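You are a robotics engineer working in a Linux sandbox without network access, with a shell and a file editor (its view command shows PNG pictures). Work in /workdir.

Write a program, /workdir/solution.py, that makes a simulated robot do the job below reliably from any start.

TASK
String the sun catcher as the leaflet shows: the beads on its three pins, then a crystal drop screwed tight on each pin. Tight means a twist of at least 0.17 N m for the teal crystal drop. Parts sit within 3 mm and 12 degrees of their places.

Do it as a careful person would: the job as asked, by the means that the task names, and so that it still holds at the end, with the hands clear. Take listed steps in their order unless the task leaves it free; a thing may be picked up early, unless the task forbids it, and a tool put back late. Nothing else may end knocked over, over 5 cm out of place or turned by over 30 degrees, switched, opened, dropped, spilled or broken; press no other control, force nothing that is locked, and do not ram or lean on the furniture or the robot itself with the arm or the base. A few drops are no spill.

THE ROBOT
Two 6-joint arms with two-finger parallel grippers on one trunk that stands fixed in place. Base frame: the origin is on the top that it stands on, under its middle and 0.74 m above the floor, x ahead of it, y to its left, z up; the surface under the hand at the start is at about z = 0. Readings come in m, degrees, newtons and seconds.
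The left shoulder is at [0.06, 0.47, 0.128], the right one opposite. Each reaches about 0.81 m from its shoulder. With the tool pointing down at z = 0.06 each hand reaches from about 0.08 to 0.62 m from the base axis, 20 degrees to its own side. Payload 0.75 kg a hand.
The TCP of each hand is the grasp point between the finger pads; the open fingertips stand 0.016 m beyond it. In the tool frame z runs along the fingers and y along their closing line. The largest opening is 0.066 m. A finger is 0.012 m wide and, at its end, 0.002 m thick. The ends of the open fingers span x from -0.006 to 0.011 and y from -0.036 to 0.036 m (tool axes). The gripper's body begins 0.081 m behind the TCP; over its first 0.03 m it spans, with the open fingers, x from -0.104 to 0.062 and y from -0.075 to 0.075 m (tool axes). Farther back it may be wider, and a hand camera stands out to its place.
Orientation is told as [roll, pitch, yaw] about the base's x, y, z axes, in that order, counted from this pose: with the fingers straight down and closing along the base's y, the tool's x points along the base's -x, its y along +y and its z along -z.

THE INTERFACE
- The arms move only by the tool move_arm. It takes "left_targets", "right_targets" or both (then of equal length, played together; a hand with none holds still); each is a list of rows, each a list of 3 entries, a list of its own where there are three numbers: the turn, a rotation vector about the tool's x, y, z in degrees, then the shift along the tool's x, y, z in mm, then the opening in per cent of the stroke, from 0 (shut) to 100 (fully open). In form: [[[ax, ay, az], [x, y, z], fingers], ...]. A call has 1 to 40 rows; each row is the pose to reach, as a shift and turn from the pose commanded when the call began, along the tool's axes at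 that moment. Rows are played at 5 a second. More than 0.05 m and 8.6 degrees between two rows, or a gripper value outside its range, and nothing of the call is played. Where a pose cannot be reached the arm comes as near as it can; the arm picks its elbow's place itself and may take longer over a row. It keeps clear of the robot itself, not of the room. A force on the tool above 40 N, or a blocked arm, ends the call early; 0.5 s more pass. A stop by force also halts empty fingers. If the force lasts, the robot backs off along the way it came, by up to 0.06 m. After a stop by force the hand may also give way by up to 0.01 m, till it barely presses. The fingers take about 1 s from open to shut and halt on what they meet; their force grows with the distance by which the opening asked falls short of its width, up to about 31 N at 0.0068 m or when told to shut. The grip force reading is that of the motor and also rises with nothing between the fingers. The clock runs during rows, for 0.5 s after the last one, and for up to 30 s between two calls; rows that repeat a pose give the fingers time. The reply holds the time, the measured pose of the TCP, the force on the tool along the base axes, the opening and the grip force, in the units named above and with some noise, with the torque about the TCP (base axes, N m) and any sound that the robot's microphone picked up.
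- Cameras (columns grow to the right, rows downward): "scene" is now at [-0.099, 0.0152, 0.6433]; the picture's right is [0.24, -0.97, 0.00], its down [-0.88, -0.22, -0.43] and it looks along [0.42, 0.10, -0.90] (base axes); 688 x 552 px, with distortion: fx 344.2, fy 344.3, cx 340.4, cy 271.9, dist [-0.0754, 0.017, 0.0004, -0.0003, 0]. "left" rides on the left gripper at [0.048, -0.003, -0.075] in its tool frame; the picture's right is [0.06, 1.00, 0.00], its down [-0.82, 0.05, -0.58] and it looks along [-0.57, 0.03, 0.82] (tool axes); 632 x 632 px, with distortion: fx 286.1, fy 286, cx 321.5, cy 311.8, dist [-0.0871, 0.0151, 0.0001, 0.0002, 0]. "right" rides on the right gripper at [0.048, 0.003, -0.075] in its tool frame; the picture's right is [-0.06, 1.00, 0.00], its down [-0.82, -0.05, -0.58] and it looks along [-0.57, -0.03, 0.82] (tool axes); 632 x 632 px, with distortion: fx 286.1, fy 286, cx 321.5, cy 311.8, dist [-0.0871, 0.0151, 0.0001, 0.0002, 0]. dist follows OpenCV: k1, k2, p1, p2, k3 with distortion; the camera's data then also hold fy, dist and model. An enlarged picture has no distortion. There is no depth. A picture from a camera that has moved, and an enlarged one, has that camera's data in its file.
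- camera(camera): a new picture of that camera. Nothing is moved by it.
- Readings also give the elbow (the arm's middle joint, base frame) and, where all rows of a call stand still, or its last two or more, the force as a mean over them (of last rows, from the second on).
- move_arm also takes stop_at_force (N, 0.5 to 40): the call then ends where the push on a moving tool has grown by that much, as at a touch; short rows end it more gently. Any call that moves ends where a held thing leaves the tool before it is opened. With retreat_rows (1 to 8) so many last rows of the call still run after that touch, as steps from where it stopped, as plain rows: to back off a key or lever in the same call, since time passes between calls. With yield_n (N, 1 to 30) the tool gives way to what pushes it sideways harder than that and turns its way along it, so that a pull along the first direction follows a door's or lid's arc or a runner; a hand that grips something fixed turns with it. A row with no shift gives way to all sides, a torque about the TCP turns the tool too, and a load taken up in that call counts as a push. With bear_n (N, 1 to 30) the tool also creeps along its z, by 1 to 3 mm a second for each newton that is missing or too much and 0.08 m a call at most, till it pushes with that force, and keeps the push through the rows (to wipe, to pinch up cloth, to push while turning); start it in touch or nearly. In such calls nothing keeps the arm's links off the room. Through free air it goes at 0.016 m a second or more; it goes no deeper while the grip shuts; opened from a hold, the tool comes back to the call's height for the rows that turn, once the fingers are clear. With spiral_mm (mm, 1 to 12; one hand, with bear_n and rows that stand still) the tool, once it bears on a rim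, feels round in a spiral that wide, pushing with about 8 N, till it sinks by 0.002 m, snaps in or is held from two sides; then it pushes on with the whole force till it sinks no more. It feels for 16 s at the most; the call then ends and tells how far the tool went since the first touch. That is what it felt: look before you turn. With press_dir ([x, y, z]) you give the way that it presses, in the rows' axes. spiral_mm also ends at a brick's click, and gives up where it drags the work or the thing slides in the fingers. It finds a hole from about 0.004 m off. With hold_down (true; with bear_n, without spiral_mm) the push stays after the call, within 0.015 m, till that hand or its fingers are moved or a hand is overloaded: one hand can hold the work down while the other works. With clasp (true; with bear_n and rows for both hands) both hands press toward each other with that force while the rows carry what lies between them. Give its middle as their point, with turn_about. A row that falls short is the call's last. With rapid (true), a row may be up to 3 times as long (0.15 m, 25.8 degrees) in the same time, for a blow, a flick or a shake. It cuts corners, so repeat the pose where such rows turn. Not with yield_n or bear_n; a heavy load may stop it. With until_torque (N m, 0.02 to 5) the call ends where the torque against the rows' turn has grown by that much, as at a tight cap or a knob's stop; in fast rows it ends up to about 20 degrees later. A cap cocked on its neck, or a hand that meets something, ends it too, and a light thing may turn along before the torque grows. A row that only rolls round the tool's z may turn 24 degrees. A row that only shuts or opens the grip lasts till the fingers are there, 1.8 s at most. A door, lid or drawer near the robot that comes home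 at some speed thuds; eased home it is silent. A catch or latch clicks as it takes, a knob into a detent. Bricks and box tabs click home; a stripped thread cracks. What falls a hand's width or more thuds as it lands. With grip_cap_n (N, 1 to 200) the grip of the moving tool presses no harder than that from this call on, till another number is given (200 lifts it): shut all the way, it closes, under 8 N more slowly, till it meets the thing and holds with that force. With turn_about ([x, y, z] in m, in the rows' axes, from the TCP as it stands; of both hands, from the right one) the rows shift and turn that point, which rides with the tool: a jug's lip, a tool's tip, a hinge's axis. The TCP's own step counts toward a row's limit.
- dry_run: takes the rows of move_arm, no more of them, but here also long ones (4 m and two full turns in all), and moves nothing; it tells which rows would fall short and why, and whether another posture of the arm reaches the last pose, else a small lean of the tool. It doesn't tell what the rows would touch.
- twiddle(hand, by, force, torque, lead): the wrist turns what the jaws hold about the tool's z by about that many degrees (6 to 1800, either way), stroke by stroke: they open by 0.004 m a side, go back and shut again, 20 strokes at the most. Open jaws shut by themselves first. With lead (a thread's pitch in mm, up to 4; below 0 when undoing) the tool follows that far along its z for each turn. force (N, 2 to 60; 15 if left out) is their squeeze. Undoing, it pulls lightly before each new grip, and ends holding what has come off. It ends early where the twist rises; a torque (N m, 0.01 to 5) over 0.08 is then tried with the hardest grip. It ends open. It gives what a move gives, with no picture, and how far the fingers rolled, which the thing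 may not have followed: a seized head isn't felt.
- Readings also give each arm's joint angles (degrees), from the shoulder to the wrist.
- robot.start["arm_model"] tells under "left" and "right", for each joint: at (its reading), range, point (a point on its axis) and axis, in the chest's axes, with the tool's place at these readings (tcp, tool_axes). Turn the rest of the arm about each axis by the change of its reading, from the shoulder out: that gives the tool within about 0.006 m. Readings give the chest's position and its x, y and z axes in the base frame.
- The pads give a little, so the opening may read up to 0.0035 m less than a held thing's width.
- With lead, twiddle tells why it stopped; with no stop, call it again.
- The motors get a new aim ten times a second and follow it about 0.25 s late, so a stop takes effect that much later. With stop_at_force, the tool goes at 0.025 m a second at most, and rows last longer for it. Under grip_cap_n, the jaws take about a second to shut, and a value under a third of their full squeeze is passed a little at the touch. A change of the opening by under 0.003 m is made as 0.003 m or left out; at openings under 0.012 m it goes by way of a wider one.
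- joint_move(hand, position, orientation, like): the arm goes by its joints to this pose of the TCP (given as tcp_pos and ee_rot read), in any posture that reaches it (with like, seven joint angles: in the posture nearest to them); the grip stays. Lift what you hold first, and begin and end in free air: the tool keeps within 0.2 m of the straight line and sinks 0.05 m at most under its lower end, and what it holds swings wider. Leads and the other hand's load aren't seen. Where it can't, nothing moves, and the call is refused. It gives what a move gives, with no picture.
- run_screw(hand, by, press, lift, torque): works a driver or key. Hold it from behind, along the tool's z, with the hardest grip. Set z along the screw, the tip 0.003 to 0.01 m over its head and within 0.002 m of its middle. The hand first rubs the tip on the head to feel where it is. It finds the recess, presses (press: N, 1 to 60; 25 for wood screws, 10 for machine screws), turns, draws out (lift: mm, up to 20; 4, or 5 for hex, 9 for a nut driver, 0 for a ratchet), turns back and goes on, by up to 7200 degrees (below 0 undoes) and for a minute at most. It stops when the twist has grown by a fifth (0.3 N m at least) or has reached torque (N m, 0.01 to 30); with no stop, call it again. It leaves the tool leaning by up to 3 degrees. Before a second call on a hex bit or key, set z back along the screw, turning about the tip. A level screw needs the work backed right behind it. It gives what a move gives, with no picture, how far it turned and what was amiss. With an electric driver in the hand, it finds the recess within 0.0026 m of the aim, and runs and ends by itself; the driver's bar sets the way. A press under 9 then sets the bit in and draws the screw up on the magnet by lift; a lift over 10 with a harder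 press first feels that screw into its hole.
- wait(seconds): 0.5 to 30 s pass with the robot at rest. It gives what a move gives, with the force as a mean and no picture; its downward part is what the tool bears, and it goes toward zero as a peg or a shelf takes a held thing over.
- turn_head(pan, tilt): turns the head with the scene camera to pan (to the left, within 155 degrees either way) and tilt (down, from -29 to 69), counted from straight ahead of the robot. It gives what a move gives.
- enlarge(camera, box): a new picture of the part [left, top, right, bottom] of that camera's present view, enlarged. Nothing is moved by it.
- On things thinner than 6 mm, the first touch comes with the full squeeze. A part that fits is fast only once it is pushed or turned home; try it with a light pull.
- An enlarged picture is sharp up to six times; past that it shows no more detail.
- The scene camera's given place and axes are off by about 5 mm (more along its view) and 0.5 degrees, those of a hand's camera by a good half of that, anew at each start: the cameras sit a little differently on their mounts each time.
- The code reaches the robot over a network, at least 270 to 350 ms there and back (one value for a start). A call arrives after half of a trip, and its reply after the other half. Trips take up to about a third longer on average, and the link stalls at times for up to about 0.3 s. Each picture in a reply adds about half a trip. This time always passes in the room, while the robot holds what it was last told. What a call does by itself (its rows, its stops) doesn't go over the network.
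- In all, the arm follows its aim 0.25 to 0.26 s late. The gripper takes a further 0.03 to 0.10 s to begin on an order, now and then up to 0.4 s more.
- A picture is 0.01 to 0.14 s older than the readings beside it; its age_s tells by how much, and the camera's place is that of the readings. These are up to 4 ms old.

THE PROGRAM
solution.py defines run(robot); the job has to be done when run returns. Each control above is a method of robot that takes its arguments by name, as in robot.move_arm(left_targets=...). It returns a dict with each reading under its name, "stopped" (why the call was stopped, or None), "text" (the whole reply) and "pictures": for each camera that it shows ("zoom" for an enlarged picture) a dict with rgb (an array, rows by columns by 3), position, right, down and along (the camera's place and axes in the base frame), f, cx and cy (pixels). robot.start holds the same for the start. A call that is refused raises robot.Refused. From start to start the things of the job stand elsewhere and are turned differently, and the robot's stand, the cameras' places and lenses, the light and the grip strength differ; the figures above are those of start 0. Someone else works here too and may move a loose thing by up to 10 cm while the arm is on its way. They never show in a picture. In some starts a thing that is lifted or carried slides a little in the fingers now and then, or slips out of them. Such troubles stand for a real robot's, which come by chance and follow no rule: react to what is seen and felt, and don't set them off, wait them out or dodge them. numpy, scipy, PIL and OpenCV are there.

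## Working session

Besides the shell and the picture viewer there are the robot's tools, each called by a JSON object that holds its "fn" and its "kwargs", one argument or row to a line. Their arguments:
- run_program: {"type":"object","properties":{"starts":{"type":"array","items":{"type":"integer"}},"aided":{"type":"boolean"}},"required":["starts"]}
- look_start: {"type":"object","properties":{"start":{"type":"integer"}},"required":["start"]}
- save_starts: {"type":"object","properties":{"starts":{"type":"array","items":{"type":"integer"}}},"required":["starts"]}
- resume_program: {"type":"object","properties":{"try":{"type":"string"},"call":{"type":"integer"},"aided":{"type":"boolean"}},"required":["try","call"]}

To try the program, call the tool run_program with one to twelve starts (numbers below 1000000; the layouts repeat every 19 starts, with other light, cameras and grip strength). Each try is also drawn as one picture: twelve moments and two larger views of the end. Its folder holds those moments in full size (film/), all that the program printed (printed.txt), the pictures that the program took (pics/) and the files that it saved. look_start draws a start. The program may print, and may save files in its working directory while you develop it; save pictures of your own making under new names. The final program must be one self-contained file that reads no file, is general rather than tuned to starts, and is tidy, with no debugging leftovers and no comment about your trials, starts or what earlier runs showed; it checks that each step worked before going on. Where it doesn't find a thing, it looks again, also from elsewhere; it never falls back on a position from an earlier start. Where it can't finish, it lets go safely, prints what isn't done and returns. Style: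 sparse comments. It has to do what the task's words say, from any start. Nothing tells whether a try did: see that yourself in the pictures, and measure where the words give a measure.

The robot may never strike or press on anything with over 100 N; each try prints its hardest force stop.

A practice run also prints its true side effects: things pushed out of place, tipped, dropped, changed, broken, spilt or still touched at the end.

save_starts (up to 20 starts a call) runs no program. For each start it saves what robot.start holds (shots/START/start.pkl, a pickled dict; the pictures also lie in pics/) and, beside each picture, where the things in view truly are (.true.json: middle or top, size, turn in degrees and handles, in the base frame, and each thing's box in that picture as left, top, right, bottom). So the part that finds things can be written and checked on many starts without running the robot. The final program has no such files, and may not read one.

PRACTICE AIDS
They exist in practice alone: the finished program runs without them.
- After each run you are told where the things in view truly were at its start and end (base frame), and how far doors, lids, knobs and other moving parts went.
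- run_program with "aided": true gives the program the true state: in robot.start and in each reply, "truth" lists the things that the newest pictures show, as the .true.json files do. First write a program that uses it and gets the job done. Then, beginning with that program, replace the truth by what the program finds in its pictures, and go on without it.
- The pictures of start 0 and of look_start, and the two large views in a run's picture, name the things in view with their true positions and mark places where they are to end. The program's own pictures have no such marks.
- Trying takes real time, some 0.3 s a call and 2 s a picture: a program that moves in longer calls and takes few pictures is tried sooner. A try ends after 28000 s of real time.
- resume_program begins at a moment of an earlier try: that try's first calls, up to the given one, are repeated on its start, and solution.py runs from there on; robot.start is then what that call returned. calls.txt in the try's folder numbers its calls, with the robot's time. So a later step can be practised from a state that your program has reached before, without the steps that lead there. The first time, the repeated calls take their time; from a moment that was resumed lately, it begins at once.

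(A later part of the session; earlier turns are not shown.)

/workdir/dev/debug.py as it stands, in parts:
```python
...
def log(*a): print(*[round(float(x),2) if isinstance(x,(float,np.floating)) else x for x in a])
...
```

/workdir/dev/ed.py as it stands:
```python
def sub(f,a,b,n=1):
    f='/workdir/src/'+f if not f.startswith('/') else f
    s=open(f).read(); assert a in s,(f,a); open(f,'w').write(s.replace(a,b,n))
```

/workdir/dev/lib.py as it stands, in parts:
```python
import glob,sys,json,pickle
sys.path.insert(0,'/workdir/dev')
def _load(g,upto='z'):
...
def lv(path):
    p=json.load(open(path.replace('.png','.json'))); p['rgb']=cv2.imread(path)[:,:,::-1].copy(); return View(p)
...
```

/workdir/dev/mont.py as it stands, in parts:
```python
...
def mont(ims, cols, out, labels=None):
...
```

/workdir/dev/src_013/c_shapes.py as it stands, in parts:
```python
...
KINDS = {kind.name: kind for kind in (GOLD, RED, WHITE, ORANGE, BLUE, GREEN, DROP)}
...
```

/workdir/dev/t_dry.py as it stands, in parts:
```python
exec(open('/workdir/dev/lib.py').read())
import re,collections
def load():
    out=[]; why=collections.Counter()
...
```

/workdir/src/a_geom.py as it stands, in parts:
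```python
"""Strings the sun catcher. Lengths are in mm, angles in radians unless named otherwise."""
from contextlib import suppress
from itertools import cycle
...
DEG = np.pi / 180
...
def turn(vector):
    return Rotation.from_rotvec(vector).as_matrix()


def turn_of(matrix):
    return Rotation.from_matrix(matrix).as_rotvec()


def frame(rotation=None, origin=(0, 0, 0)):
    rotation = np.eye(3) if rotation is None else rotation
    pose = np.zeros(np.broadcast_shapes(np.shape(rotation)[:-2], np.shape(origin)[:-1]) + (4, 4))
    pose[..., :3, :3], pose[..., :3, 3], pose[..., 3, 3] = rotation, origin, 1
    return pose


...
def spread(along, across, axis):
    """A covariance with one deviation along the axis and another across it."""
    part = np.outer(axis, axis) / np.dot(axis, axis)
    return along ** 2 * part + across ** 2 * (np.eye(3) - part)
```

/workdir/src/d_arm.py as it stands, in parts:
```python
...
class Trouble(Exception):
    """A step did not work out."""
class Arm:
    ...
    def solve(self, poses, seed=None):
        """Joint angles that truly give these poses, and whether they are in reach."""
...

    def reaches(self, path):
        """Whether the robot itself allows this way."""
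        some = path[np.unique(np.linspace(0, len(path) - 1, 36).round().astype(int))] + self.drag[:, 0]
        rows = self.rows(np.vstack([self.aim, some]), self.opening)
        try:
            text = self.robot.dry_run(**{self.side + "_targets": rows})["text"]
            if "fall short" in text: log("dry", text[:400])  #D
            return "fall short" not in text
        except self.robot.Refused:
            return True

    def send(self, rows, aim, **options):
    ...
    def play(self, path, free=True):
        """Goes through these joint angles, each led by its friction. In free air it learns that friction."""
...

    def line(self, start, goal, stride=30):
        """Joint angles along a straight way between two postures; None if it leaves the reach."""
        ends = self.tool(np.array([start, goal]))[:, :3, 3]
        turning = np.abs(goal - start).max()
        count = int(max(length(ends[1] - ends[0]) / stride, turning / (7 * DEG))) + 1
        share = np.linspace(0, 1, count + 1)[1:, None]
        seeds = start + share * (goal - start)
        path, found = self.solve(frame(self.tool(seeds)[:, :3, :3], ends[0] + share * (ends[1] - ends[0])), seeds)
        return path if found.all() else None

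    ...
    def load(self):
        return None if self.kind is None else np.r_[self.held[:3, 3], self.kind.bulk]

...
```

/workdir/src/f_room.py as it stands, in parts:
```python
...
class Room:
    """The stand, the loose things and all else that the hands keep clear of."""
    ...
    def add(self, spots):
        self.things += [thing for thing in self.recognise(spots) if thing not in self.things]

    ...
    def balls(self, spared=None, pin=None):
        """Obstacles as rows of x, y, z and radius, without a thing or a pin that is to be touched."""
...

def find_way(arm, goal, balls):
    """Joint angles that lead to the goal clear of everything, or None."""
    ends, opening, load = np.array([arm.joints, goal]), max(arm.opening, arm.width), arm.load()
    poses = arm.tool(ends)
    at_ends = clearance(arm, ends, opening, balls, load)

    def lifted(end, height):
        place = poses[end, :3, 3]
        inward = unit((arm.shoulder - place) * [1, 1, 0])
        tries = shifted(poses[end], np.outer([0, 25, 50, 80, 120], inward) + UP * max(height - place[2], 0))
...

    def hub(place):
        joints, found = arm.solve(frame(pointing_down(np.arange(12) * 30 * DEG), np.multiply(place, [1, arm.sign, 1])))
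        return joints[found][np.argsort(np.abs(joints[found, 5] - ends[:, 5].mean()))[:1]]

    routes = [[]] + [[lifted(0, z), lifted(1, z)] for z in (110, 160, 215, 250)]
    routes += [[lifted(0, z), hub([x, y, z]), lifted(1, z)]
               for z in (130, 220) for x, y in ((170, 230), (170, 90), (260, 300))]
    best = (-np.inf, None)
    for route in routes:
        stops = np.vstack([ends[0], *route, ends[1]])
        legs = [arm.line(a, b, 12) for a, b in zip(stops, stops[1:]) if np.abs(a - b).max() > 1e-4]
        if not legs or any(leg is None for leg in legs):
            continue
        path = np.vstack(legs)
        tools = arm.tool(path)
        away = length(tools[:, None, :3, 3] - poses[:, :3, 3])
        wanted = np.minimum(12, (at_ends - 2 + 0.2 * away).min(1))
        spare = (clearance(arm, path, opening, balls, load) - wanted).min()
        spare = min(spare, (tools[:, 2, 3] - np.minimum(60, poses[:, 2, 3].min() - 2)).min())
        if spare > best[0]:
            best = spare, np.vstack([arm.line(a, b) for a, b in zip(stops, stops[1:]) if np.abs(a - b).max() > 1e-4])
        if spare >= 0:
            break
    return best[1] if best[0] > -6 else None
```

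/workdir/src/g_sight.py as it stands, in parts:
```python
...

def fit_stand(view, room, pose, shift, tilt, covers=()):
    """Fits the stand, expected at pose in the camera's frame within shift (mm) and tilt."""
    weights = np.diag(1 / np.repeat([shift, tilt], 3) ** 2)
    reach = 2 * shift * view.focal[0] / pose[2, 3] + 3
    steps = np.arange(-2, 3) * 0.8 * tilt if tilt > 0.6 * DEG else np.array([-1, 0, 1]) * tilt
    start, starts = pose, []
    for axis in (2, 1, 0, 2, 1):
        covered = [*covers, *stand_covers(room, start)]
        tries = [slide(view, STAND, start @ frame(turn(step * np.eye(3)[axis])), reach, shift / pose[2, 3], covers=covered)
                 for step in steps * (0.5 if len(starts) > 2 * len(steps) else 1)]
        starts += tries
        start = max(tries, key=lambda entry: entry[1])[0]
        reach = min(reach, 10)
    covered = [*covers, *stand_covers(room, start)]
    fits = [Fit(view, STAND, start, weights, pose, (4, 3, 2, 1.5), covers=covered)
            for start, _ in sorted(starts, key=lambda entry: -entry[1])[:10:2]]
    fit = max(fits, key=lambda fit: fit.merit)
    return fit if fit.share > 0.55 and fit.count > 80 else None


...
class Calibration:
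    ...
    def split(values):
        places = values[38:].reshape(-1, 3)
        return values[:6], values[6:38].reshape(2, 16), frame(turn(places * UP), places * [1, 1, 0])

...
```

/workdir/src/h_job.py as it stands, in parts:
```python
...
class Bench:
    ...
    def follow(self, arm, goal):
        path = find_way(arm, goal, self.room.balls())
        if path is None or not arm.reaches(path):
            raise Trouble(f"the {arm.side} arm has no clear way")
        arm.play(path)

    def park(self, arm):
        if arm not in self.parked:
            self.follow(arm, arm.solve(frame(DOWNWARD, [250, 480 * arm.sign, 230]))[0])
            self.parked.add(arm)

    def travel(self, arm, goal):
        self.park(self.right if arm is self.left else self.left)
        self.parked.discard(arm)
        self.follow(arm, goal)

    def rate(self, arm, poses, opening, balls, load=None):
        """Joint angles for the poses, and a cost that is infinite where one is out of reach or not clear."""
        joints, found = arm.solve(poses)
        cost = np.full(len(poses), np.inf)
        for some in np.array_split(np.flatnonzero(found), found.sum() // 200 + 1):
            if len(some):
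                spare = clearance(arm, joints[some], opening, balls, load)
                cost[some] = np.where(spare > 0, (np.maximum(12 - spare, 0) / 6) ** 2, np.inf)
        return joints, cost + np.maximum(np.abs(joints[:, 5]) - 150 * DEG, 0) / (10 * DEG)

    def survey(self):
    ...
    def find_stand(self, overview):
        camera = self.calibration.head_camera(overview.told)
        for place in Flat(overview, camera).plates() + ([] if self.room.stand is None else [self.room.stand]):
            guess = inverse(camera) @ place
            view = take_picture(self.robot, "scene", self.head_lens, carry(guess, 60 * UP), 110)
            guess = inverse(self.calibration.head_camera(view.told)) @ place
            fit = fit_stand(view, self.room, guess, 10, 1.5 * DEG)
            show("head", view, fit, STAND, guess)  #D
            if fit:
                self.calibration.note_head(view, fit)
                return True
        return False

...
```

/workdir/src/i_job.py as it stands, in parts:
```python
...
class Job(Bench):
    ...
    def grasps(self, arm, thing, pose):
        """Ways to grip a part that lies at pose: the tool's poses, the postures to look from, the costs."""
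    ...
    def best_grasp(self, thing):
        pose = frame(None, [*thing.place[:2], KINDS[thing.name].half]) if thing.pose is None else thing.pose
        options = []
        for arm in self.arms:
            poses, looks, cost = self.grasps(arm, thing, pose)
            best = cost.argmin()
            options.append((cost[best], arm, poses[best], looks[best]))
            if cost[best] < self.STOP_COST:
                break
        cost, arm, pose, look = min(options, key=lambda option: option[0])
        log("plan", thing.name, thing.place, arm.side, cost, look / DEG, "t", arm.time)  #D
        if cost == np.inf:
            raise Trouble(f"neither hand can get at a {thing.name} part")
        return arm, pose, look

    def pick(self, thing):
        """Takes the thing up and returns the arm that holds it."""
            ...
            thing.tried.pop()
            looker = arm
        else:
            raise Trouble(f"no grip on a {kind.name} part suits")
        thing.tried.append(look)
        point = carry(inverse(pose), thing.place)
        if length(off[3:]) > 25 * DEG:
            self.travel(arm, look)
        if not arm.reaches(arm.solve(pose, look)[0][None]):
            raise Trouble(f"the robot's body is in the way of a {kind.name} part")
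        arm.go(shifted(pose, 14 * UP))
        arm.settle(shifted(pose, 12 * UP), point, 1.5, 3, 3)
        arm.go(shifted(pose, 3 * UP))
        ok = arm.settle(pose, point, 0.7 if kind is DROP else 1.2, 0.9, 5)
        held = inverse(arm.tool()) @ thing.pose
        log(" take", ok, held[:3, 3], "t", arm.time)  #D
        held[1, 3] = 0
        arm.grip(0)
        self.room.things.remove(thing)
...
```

```bash
cd /workdir; cat > /tmp/e3.py <<'E'
import sys; sys.path.insert(0,'/workdir/dev')
from ed import sub
D='/workdir/src/d_arm.py'; F='/workdir/src/f_room.py'; G='/workdir/src/g_sight.py'; H='/workdir/src/h_job.py'; I='/workdir/src/i_job.py'
sub(G,'''def fit_stand(view, room, pose, shift, tilt, covers=()):
    """Fits the stand, expected at pose in the camera's frame within shift (mm) and tilt."""
    weights = np.diag(1 / np.repeat([shift, tilt], 3) ** 2)
''','''def fit_stand(view, room, pose, shift, tilt, covers=(), level=False):
    """Fits the stand, expected at pose in the camera's frame within shift and tilt; if level, in that pose's plane."""
    rise, slope = (0.5, 0.08 * DEG) if level else (shift, tilt)
    weights = np.linalg.inv(block_diag(spread(rise, shift, pose[:3, 2]), spread(tilt, slope, pose[:3, 2])))
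''')
sub(G,"    for axis in (2, 1, 0, 2, 1):","    for axis in (2, 2) if level else (2, 1, 0, 2, 1):")
sub(H,"fit = fit_stand(view, self.room, guess, 10, 1.5 * DEG)","fit = fit_stand(view, self.room, guess, 10, 1.5 * DEG, level=bool(self.calibrated))")
sub(F,'''def find_way(arm, goal, balls):
    """Joint angles that lead to the goal clear of everything, or None."""''','''def find_ways(arm, goal, balls):
    """Yields runs of joint angles that lead to the goal clear of everything, the simplest first."""''')
sub(F,'''    best = (-np.inf, None)
    for route in routes:
        stops = np.vstack([ends[0], *route, ends[1]])
        legs = [arm.line(a, b, 12) for a, b in zip(stops, stops[1:]) if np.abs(a - b).max() > 1e-4]
''','''    narrow = []
    for route in routes:
        stops = np.vstack([ends[0], *route, ends[1]])
        pairs = [(a, b) for a, b in zip(stops, stops[1:]) if np.abs(a - b).max() > 1e-4] or [ends]
        legs = [arm.line(a, b, 12) for a, b in pairs]
''')
sub(F,"        if not legs or any(leg is None for leg in legs):","        if any(leg is None for leg in legs):")
sub(F,'''        if spare > best[0]:
            best = spare, np.vstack([arm.line(a, b) for a, b in zip(stops, stops[1:]) if np.abs(a - b).max() > 1e-4])
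        if spare >= 0:
            break
    return best[1] if best[0] > -6 else None
''','''        rows = np.vstack([leg[::-2][::-1] for leg in legs])
        if spare >= 0:
            yield rows
        elif spare > -6:
            narrow.append((spare, rows))
    yield from (rows for _, rows in sorted(narrow, key=lambda way: -way[0]))
''')
sub(F,"legs = [arm.line(a, b, 12) for a, b in pairs]","legs = [arm.line(a, b, 15, 3.5 * DEG) for a, b in pairs]")
sub(D,"def line(self, start, goal, stride=30):","def line(self, start, goal, stride, sweep=7 * DEG):")
sub(D,"turning / (7 * DEG))) + 1","turning / sweep)) + 1")
sub(H,'''        path = find_way(arm, goal, self.room.balls())
        if path is None or not arm.reaches(path):
            raise Trouble(f"the {arm.side} arm has no clear way")
        arm.play(path)
''','''        for path in find_ways(arm, goal, self.room.balls()):
            if arm.reaches(path):
                return arm.play(path)
        raise Trouble(f"the {arm.side} arm has no clear way")
''')
sub(H,'''    def travel(self, arm, goal):
        self.park(self.right if arm is self.left else self.left)
''','''    def make_room(self, arm):
        self.park(self.right if arm is self.left else self.left)

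    def travel(self, arm, goal):
        self.make_room(arm)
''')
sub(H,'''        return joints, cost + np.maximum(np.abs(joints[:, 5]) - 150 * DEG, 0) / (10 * DEG)
''','''        folded = np.maximum(joints[:, 2] + joints[:, 4] / 3 - 160 * DEG, 0) / (2 * DEG)
        return joints, cost + folded + np.maximum(np.abs(joints[:, 5]) - 150 * DEG, 0) / (10 * DEG)
''')
sub(D,'''    def reaches(self, path):
        """Whether the robot itself allows this way."""
        some = path[np.unique(np.linspace(0, len(path) - 1, 36).round().astype(int))] + self.drag[:, 0]
        rows = self.rows(np.vstack([self.aim, some]), self.opening)
        try:
            text = self.robot.dry_run(**{self.side + "_targets": rows})["text"]
            if "fall short" in text: log("dry", text[:400])  #D
            return "fall short" not in text
        except self.robot.Refused:
            return True
''','''    def reaches(self, path, skipped=0):
        """Whether the robot itself allows these postures in turn, the first few skipped."""
        some = path[np.unique(np.linspace(0, len(path) - 1, 36).round().astype(int))] + self.drag[:, 0]
        rows = self.rows(np.vstack([self.aim, some]), self.opening)
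        try:
            text = self.robot.dry_run(**{self.side + "_targets": rows})["text"]
        except self.robot.Refused:
            return True
        if "fall short" not in text:
            return True
        log("dry", text[:130])  #D
        listed = re.findall(r"\\d+", text.split("fall short")[1].split("(")[0])
        return bool(listed) and len(listed) < 6 and int(listed[-1]) <= skipped

    def admits(self, *postures):
        """Whether the robot allows these postures, also with the elbow folded a little more."""
        lead = np.linspace(self.joints, postures[0], 4)[1:-1]
        return self.reaches(np.vstack([lead, postures, np.add(postures, np.eye(6)[2] * DEG)]), len(lead))
''')
sub('/workdir/src/a_geom.py','from contextlib','import re\nfrom contextlib')
sub(I,'''        options = []
        for arm in self.arms:
            poses, looks, cost = self.grasps(arm, thing, pose)
            best = cost.argmin()
            options.append((cost[best], arm, poses[best], looks[best]))
            if cost[best] < self.STOP_COST:
                break
        cost, arm, pose, look = min(options, key=lambda option: option[0])
        log("plan", thing.name, thing.place, arm.side, cost, look / DEG, "t", arm.time)  #D
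        if cost == np.inf:
            raise Trouble(f"neither hand can get at a {thing.name} part")
        return arm, pose, look
''','''        options = []
        for arm in self.arms:
            poses, looks, costs = self.grasps(arm, thing, pose)
            options += [(costs[n], arm, poses[n], looks[n]) for n in np.flatnonzero(costs < np.inf)]
            if costs.min() < self.STOP_COST:
                break
        for cost, arm, pose, look in sorted(options, key=lambda option: option[0])[:60]:
            self.make_room(arm)
            if arm.admits(look, arm.solve(pose, look)[0]):
                log("plan", thing.name, thing.place, arm.side, cost, look / DEG, "t", arm.time)  #D
                return arm, pose, look
        thing.misses += 1
        raise Trouble(f"neither hand can get at a {thing.name} part")
''')
sub(I,'''        if not arm.reaches(arm.solve(pose, look)[0][None]):
            raise Trouble(f"the robot's body is in the way of a {kind.name} part")
''','')
E
python3 /tmp/e3.py; python3 - <<'E'
import pickle,re,collections
for side,post,Q,text in pickle.load(open('/workdir/runs/016_start2/dry.pkl','rb'))[:3]: print(text[:330])
E
cat > dev/t_head.py <<'E'
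exec(open('/workdir/dev/lib.py').read())
import lib
def fits(d):
    L=pickle.load(open(d+'/log.pkl','rb')); F=[f for f in sorted(glob.glob(d+'/pics/*.png'),key=lambda f:int(f.split('/')[-1].split('_')[0])) if '/000_' not in f]
    for f in L['fits']: f['file']=F[f['pic']-1]
    return L,F
ims=[]
for s in (2,5,9):
    L,F=fits(f'/workdir/runs/015_start{s}')
    for f in L['fits']:
        if f['tag']=='head' and f['n']>3:
            room=Room(); room.strung=[[KINDS[k] for k in st] for st in f['strung']]; v=lv(f['file'])
            fit=fit_stand(v,room,f['guess'],10,1.5*DEG,level=True); cam=v.told@frame(turn(L['head'][3:]),L['head'][:3]); P=cam@fit.pose
            print(s,f['n'],len(room.strung[0]),P[:3,3],turn_of(P[:3,:3])/DEG,'%.2f'%fit.share)
    lefts=[f for f in F if 'left' in f]; v=lv(lefts[2]); ims.append(v.rgb[:,:,::-1].copy())
mont([cv2.resize(i,(520,520)) for i in ims],3,'/workdir/view/b.png')
E
python3 dev/t_head.py
```

```text
left hand would fall short: row 24, 25, 26, 27, 28, 29, 30, 31, 32, 33, 34, 35 (row 24: the arm would meet the robot's body; short by 0.005 m and 0.0 degrees; no clear posture reaches the last pose from here)
every row is in reach
left hand would fall short: row 30, 31, 32, 33, 34, 35, 36, 37, 38, 39 (row 30: the arm would meet the robot's body; short by 0.004 m and 0.0 degrees; no clear posture reaches the last pose from here)
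2 9 0 [286.83  60.33  -2.04] [-0.01 -0.47  0.24] 0.94
2 17 7 [286.78  60.32  -1.93] [-0.01 -0.47  0.26] 0.89
2 37 8 [286.64  60.45  -1.28] [-0.01 -0.29 -0.21] 0.83
2 42 8 [286.1   60.35  -1.28] [-0.   -0.29 -0.87] 0.84
5 9 0 [288.81 162.5    0.42] [0.01 0.03 0.87] 0.98
5 36 8 [287.9  162.36   0.11] [-0.02  0.04  0.09] 0.95
5 41 8 [288.49 162.55  -0.22] [ 0.02 -0.03 -0.11] 0.94
9 9 0 [286.47  61.13  -2.13] [ 0.01 -0.48  0.11] 0.95
9 18 7 [286.45  61.14  -2.05] [ 0.01 -0.48  0.06] 0.92
9 42 8 [287.85  61.55  -1.16] [ 0.01 -0.29 -1.52] 0.79
9 47 8 [286.78  61.45  -0.14] [-0.   -0.01 -1.26] 0.72
```

View /workdir/view/b.png

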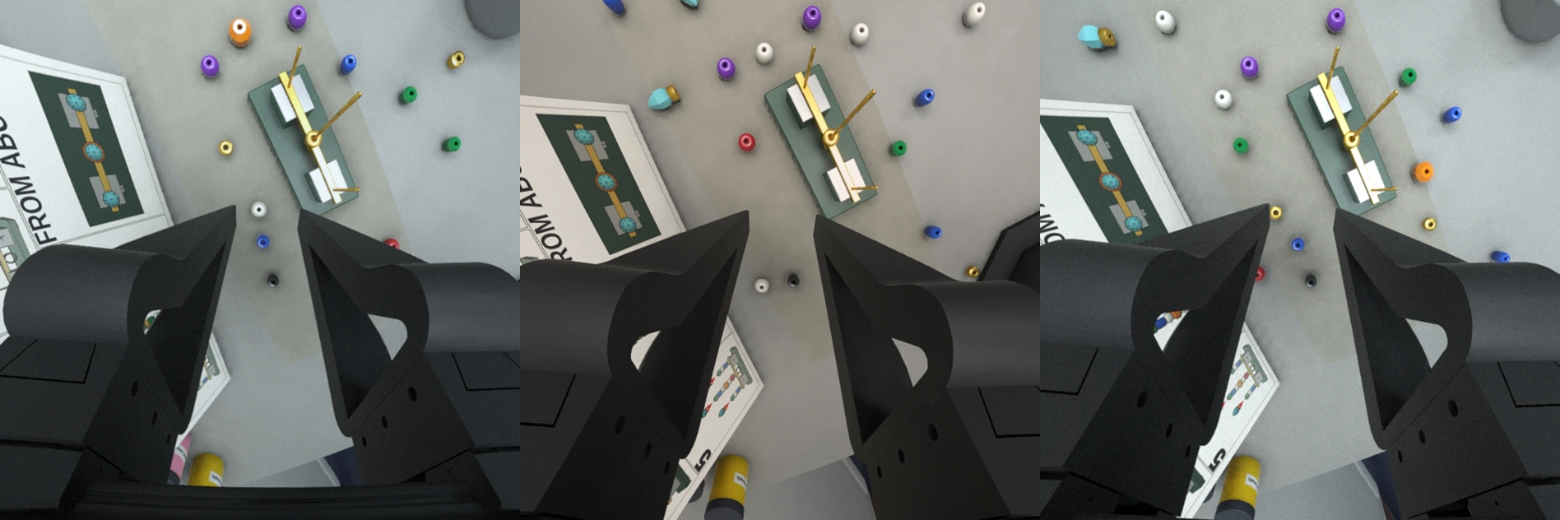

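```bash
cd /workdir && ls && wc -l src/*.py && cat dev/build.sh && cat src/h_job.py
```

```text
__pycache__
dev
pics
runs
shots
solution.py
src
start0
view
   96 src/a_geom.py
  235 src/b_fit.py
   56 src/c_shapes.py
  247 src/d_arm.py
  103 src/e_plan.py
  154 src/f_room.py
  146 src/g_sight.py
  224 src/h_job.py
  476 src/i_job.py
 1737 total
#!/bin/bash
# build.sh [experiment.py] : debug build;  build.sh final : clean build
cd /workdir
if [ "$1" = final ]; then cat src/*.py | grep -v '#D$' > solution.py; else (cat src/*.py; [ -n "$1" ] && cat "$1"; cat dev/debug.py) > solution.py; fi
python3 -m py_compile solution.py; wc -l solution.py

# ---------------------------------------------------------------- getting about and looking

def grid(*axes):
    return [axis.ravel() for axis in np.meshgrid(*axes)]


def tilt_of(pose):
    return angle(pose[:3, 2], UP)


class Bench:
    """Both arms at the table: moves them clear of things and keeps the map of it."""

    def __init__(self, robot):
        self.robot, self.room = robot, Room()
        self.left, self.right = self.arms = Arm(robot, "left"), Arm(robot, "right")
        self.calibration = Calibration(self.arms, self.room)
        self.head_lens = View(robot.start["pictures"]["scene"])
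        self.parked, self.calibrated, self.searches = set(), set(), 0

    def follow(self, arm, goal):
        for path in find_ways(arm, goal, self.room.balls()):
            if arm.reaches(path):
                return arm.play(path)
        raise Trouble(f"the {arm.side} arm has no clear way")

    def park(self, arm):
        if arm not in self.parked:
            self.follow(arm, arm.solve(frame(DOWNWARD, [250, 480 * arm.sign, 230]))[0])
            self.parked.add(arm)

    def make_room(self, arm):
        self.park(self.right if arm is self.left else self.left)

    def travel(self, arm, goal):
        self.make_room(arm)
        self.parked.discard(arm)
        self.follow(arm, goal)

    def rate(self, arm, poses, opening, balls, load=None):
        """Joint angles for the poses, and a cost that is infinite where one is out of reach or not clear."""
        joints, found = arm.solve(poses)
        cost = np.full(len(poses), np.inf)
        for some in np.array_split(np.flatnonzero(found), found.sum() // 200 + 1):
            if len(some):
                spare = clearance(arm, joints[some], opening, balls, load)
                cost[some] = np.where(spare > 0, (np.maximum(12 - spare, 0) / 6) ** 2, np.inf)
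        folded = np.maximum(joints[:, 2] + joints[:, 4] / 3 - 160 * DEG, 0) / (2 * DEG)
        return joints, cost + folded + np.maximum(np.abs(joints[:, 5]) - 150 * DEG, 0) / (10 * DEG)

    def survey(self):
        """Maps the table from the head's camera."""
        for arm in self.arms:
            self.park(arm)
        view = take_picture(self.robot, "scene", self.head_lens)
        if not self.find_stand(view) and self.room.stand is None:
            raise Trouble("the stand is not in sight")
        flat = Flat(view, self.calibration.head_camera(view.told))
        self.room.feet = flat.sheets(self.room.stand[0, 3] + 50)
        screens = self.room.screens()
        hidden = [thing for thing in self.room.things if not thing.misses
                  and any(screen.hides(flat.eye, thing.place[None], 6)[0] for screen in screens)]
        seen = self.room.recognise(flat.spots(screens))
        self.room.things = seen + [thing for thing in hidden if thing not in seen]
        log("map", self.room.stand[:2, 3], " ".join(f"{t.name}:{t.place[0]:.0f},{t.place[1]:.0f}" for t in self.room.things))  #D

    def find_stand(self, overview):
        camera = self.calibration.head_camera(overview.told)
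        for place in Flat(overview, camera).plates() + ([] if self.room.stand is None else [self.room.stand]):
            guess = inverse(camera) @ place
            view = take_picture(self.robot, "scene", self.head_lens, carry(guess, 60 * UP), 110)
            guess = inverse(self.calibration.head_camera(view.told)) @ place
            fit = fit_stand(view, self.room, guess, 10, 1.5 * DEG, level=bool(self.calibrated))
            show("head", view, fit, STAND, guess)  #D
            if fit:
                self.calibration.note_head(view, fit)
                return True
        return False

    def search(self, kind):
        """Looks over the table with the hands' cameras, from other sides each time, until such a part is seen."""
        self.searches += 1
        yaw, lean = grid(np.arange(12) * 30 * DEG, np.array([-20, 0]) * DEG)
        rotations = pointing_down(yaw, lean)
        for offset in ((100, 100), (-100, 120), (60, 320), (100, -130), (-110, -120), (40, -300)):
            arm, target = self.left if offset[1] > 0 else self.right, self.room.stand[:3, 3] + [*offset, 0]
            poses = frame(rotations, target - rotations @ carry(arm.mount(), 310 * UP))
            joints, cost = self.rate(arm, poses, arm.opening, self.room.balls() + [0, 0, 0, 15])
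            cost += np.cos(yaw + 2.1 * self.searches) + lean
            if cost.min() == np.inf:
                continue
            self.calibrate(arm)
            try:
                self.travel(arm, joints[cost.argmin()])
            except Trouble:
                continue
            view = arm.look()
            self.room.add(Flat(view, arm.camera(view.joints)).spots(self.room.screens()))
            log("search", offset, [(t.place[:2], t.misses) for t in self.room.loose(kind)])  #D
            if self.room.loose(kind):
                return

    def sight_stand(self, arm, shift, tilt):
        """The stand's pose as the arm sees it now, or None; the look also goes into the calibration."""
        view = arm.look(carry(inverse(arm.camera(arm.joints)) @ self.room.stand, 70 * UP), 90 + 2 * shift)
        guess, covers = inverse(arm.camera(view.joints)) @ self.room.stand, finger_covers(arm)
        if arm.kind:
            covers += [(solid, inverse(arm.mount()) @ arm.held, 1) for solid in arm.kind.solids]
        fit = fit_stand(view, self.room, guess, shift, tilt, covers)
        show("stand", view, fit, STAND, guess)  #D
        if not fit:
            return None
        self.calibration.stands[arm].append(self.calibration.sighting(view.joints, fit.pose, fit.doubt()))
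        self.calibration.update()
        camera, leeway = arm.camera(view.joints), np.diag(np.repeat([0.9, 0.3 * DEG], 3) ** 2)
        expected = inverse(camera) @ self.room.stand
        return camera @ nudged(expected, leeway @ np.linalg.solve(leeway + fit.doubt(), gap(fit.pose, expected)))

    def glimpse_stand(self, arm):
        """A rough first calibration from the outline of the stand's plate."""
        view = arm.look()
        camera = arm.camera(view.joints)
        plates = [pose for pose in Flat(view, camera).plates() if length((pose - self.room.stand)[:3, 3]) < 110]
        if plates:
            pose = inverse(camera) @ plates[0]
            doubt = block_diag(spread(40, 4, pose[:3, 3]), spread(1.5 * DEG, 20 * DEG, pose[:3, 2]))
            self.calibration.stands[arm] = [self.calibration.sighting(view.joints, pose, doubt)]
            self.calibration.update()
        return bool(plates)

    def calibrate(self, arm):
        """Looks at the fingertips, and at the stand from postures as unlike as may be."""
        if arm in self.calibrated:
            return
        yaw, lean, cant, away = grid(np.arange(12) * 30 * DEG, np.array([-20, 0, 25]) * DEG,
                                     np.array([-25, 0, 25]) * DEG, [185, 260])
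        rotations = pointing_down(yaw, lean, cant)
        poses = frame(rotations, carry(self.room.stand, 50 * UP) - rotations[:, :, 2] * away[:, None])
        joints, cost = self.rate(arm, poses, arm.opening, self.room.balls() + [0, 0, 0, 12])
        plainness = away / 100 + np.abs(lean) + np.abs(cant) + np.abs(joints[:, 5]) / 5
        joints = joints[cost < 1][np.argsort(plainness[cost < 1])]
        visited, seen = [], 0
        while seen < (6 if arm is self.left else 4) and len(visited) < min(12, len(joints)):
            apart = [length((joints - other) * [1, 1, 1, 1, 1, 0.4]) for other in visited]
            visited.append(joints[np.min(apart, axis=0).argmax() if apart else 0])
            try:
                self.travel(arm, visited[-1])
            except Trouble:
                continue
            if self.calibration.seats[arm] is None:
                self.calibration.seats[arm] = fit_fingers(arm.look(carry(inverse(arm.mount()), FINGERTIP), 42), arm)
            if seen or self.glimpse_stand(arm):
                seen += self.sight_stand(arm, *((6, 2 * DEG) if seen < 3 else (3, 0.8 * DEG))) is not None
                if seen == 1:
                    del self.calibration.stands[arm][:-1]
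        log("cal", arm.side, seen, len(visited), arm.errors[:10] / DEG, arm.errors[10:13], arm.errors[13:] / DEG, self.room.stand[:2, 3], "t", arm.time)  #D
        if seen < 3 or self.calibration.seats[arm] is None:
            raise Trouble(f"the {arm.side} hand's camera does not make out the stand")
        self.calibrated.add(arm)

    def inspect(self, arm, thing):
        """Finds a thing again under the hand and measures how it lies. False if it is not there."""
        kind, view = KINDS[thing.name], arm.look()
        camera = arm.camera(view.joints)
        spots = [spot for spot in Flat(view, camera).spots(self.room.screens()) if length(spot[1] - thing.place) < 70]
        alike = sorted((place for name, place in spots if name == thing.name), key=lambda p: length(p - thing.place))
        place = alike[0] if alike and length(alike[0] - thing.place) < 25 else thing.place
        self.room.add([spot for spot in spots if length(spot[1] - place) > 22])
        view = arm.look(carry(inverse(camera), place), kind.bulk + 7)

        def fitted(rotations, tilt):
            heights = np.array([kind.resting(rotation) for rotation in rotations])
            centres = place + np.outer(heights - place[2], camera[:3, 3] - place) / (camera[2, 3] - place[2])
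            return fit_part(view, kind, inverse(camera) @ frame(rotations, centres), 7, tilt, finger_covers(arm))

        fit = fitted(np.array(spun(kind, np.eye(4) if thing.pose is None else thing.pose))[:, :3, :3], 3 * DEG)
        if not convincing(fit, kind) or kind is DROP and thing.pose is None:
            fit = max(fit, fitted(tumbled(kind), 12 * DEG), key=lambda fit: fit.merit)
        show(kind.name, view, fit, kind.solids, inverse(camera) @ frame(None, place))  #D
        pose = camera @ fit.pose
        height = kind.resting(pose[:3, :3])
        stranger = not self.room.is_near(thing) and kind is not DROP and fit.rim_share < 0.5
        if fit.share < 0.55 or abs(pose[2, 3] - height) > 9 or stranger:
            return False
        self.calibration.heights[arm].append((view.joints, fit.pose, height))
        self.calibration.update()
        thing.pose = arm.camera(view.joints) @ fit.pose
        thing.place = thing.pose[:3, 3]
        log(" at", thing.place, "dz", pose[2, 3] - height, "tilt", tilt_of(thing.pose) / DEG)  #D
        return True

    def sight_held(self, arm):
        """Measures anew how the part sits in the fingers."""
        kind, guess = arm.kind, inverse(arm.mount()) @ arm.held
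        if not arm.holds():
            raise Trouble(f"the {kind.name} part is not in the hand")
        view = arm.look(guess[:3, 3], kind.bulk + 5)
        fit = fit_part(view, kind, spun(kind, guess), 4, 6 * DEG, finger_covers(arm))
        if not convincing(fit, kind):
            rolled = frame(turn(np.outer(np.arange(-6, 7) * 12 * DEG, [0, 1, 0])) @ arm.held[:3, :3], arm.held[:3, 3])
            wider = fit_part(view, kind, inverse(arm.mount()) @ rolled, 8, 10 * DEG, finger_covers(arm))
            fit = max(fit, wider, key=lambda fit: fit.merit)
        show(kind.name, view, fit, kind.solids, guess)  #D
        if fit.share < 0.45:
            raise Trouble(f"the {kind.name} part is not made out in the hand")
        arm.held = arm.mount() @ fit.pose
        if kind is not DROP and arm.held[2, 2] > 0:
            arm.held = arm.held @ frame(DOWNWARD)
        log(" held", arm.held[:3, 3], np.degrees(arm.held[:2, 2]), "width", arm.width)  #D

    def sight_top(self, pin, expected=None):
        """The pose of the top part on the pin, or None if it is not seen about where it belongs."""
        arm, kind = self.left, self.room.strung[pin][-1]
        expected = self.room.top(pin) if expected is None else expected
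        view = arm.look(carry(inverse(arm.camera(arm.joints)), expected[:3, 3]), kind.bulk + 5)
        guess = inverse(arm.camera(view.joints)) @ expected
        fit = fit_part(view, kind, spun(kind, guess), 4, 4 * DEG, finger_covers(arm))
        show("top " + kind.name, view, fit, kind.solids, guess)  #D
        off, ray = gap(fit.pose, guess)[:3], unit(guess[:3, 3])
        log(" top", (arm.camera(view.joints) @ fit.pose)[:3, 3] - self.room.top(pin)[:3, 3], np.degrees(turn_of((arm.camera(view.joints) @ fit.pose)[:3, :3])[2]) % 45)  #D
        if fit.share > 0.5 and length(np.cross(off, ray)) < (7 if kind is DROP else 2.5) and abs(off @ ray) < 7:
            return arm.camera(view.joints) @ fit.pose
        return None
```

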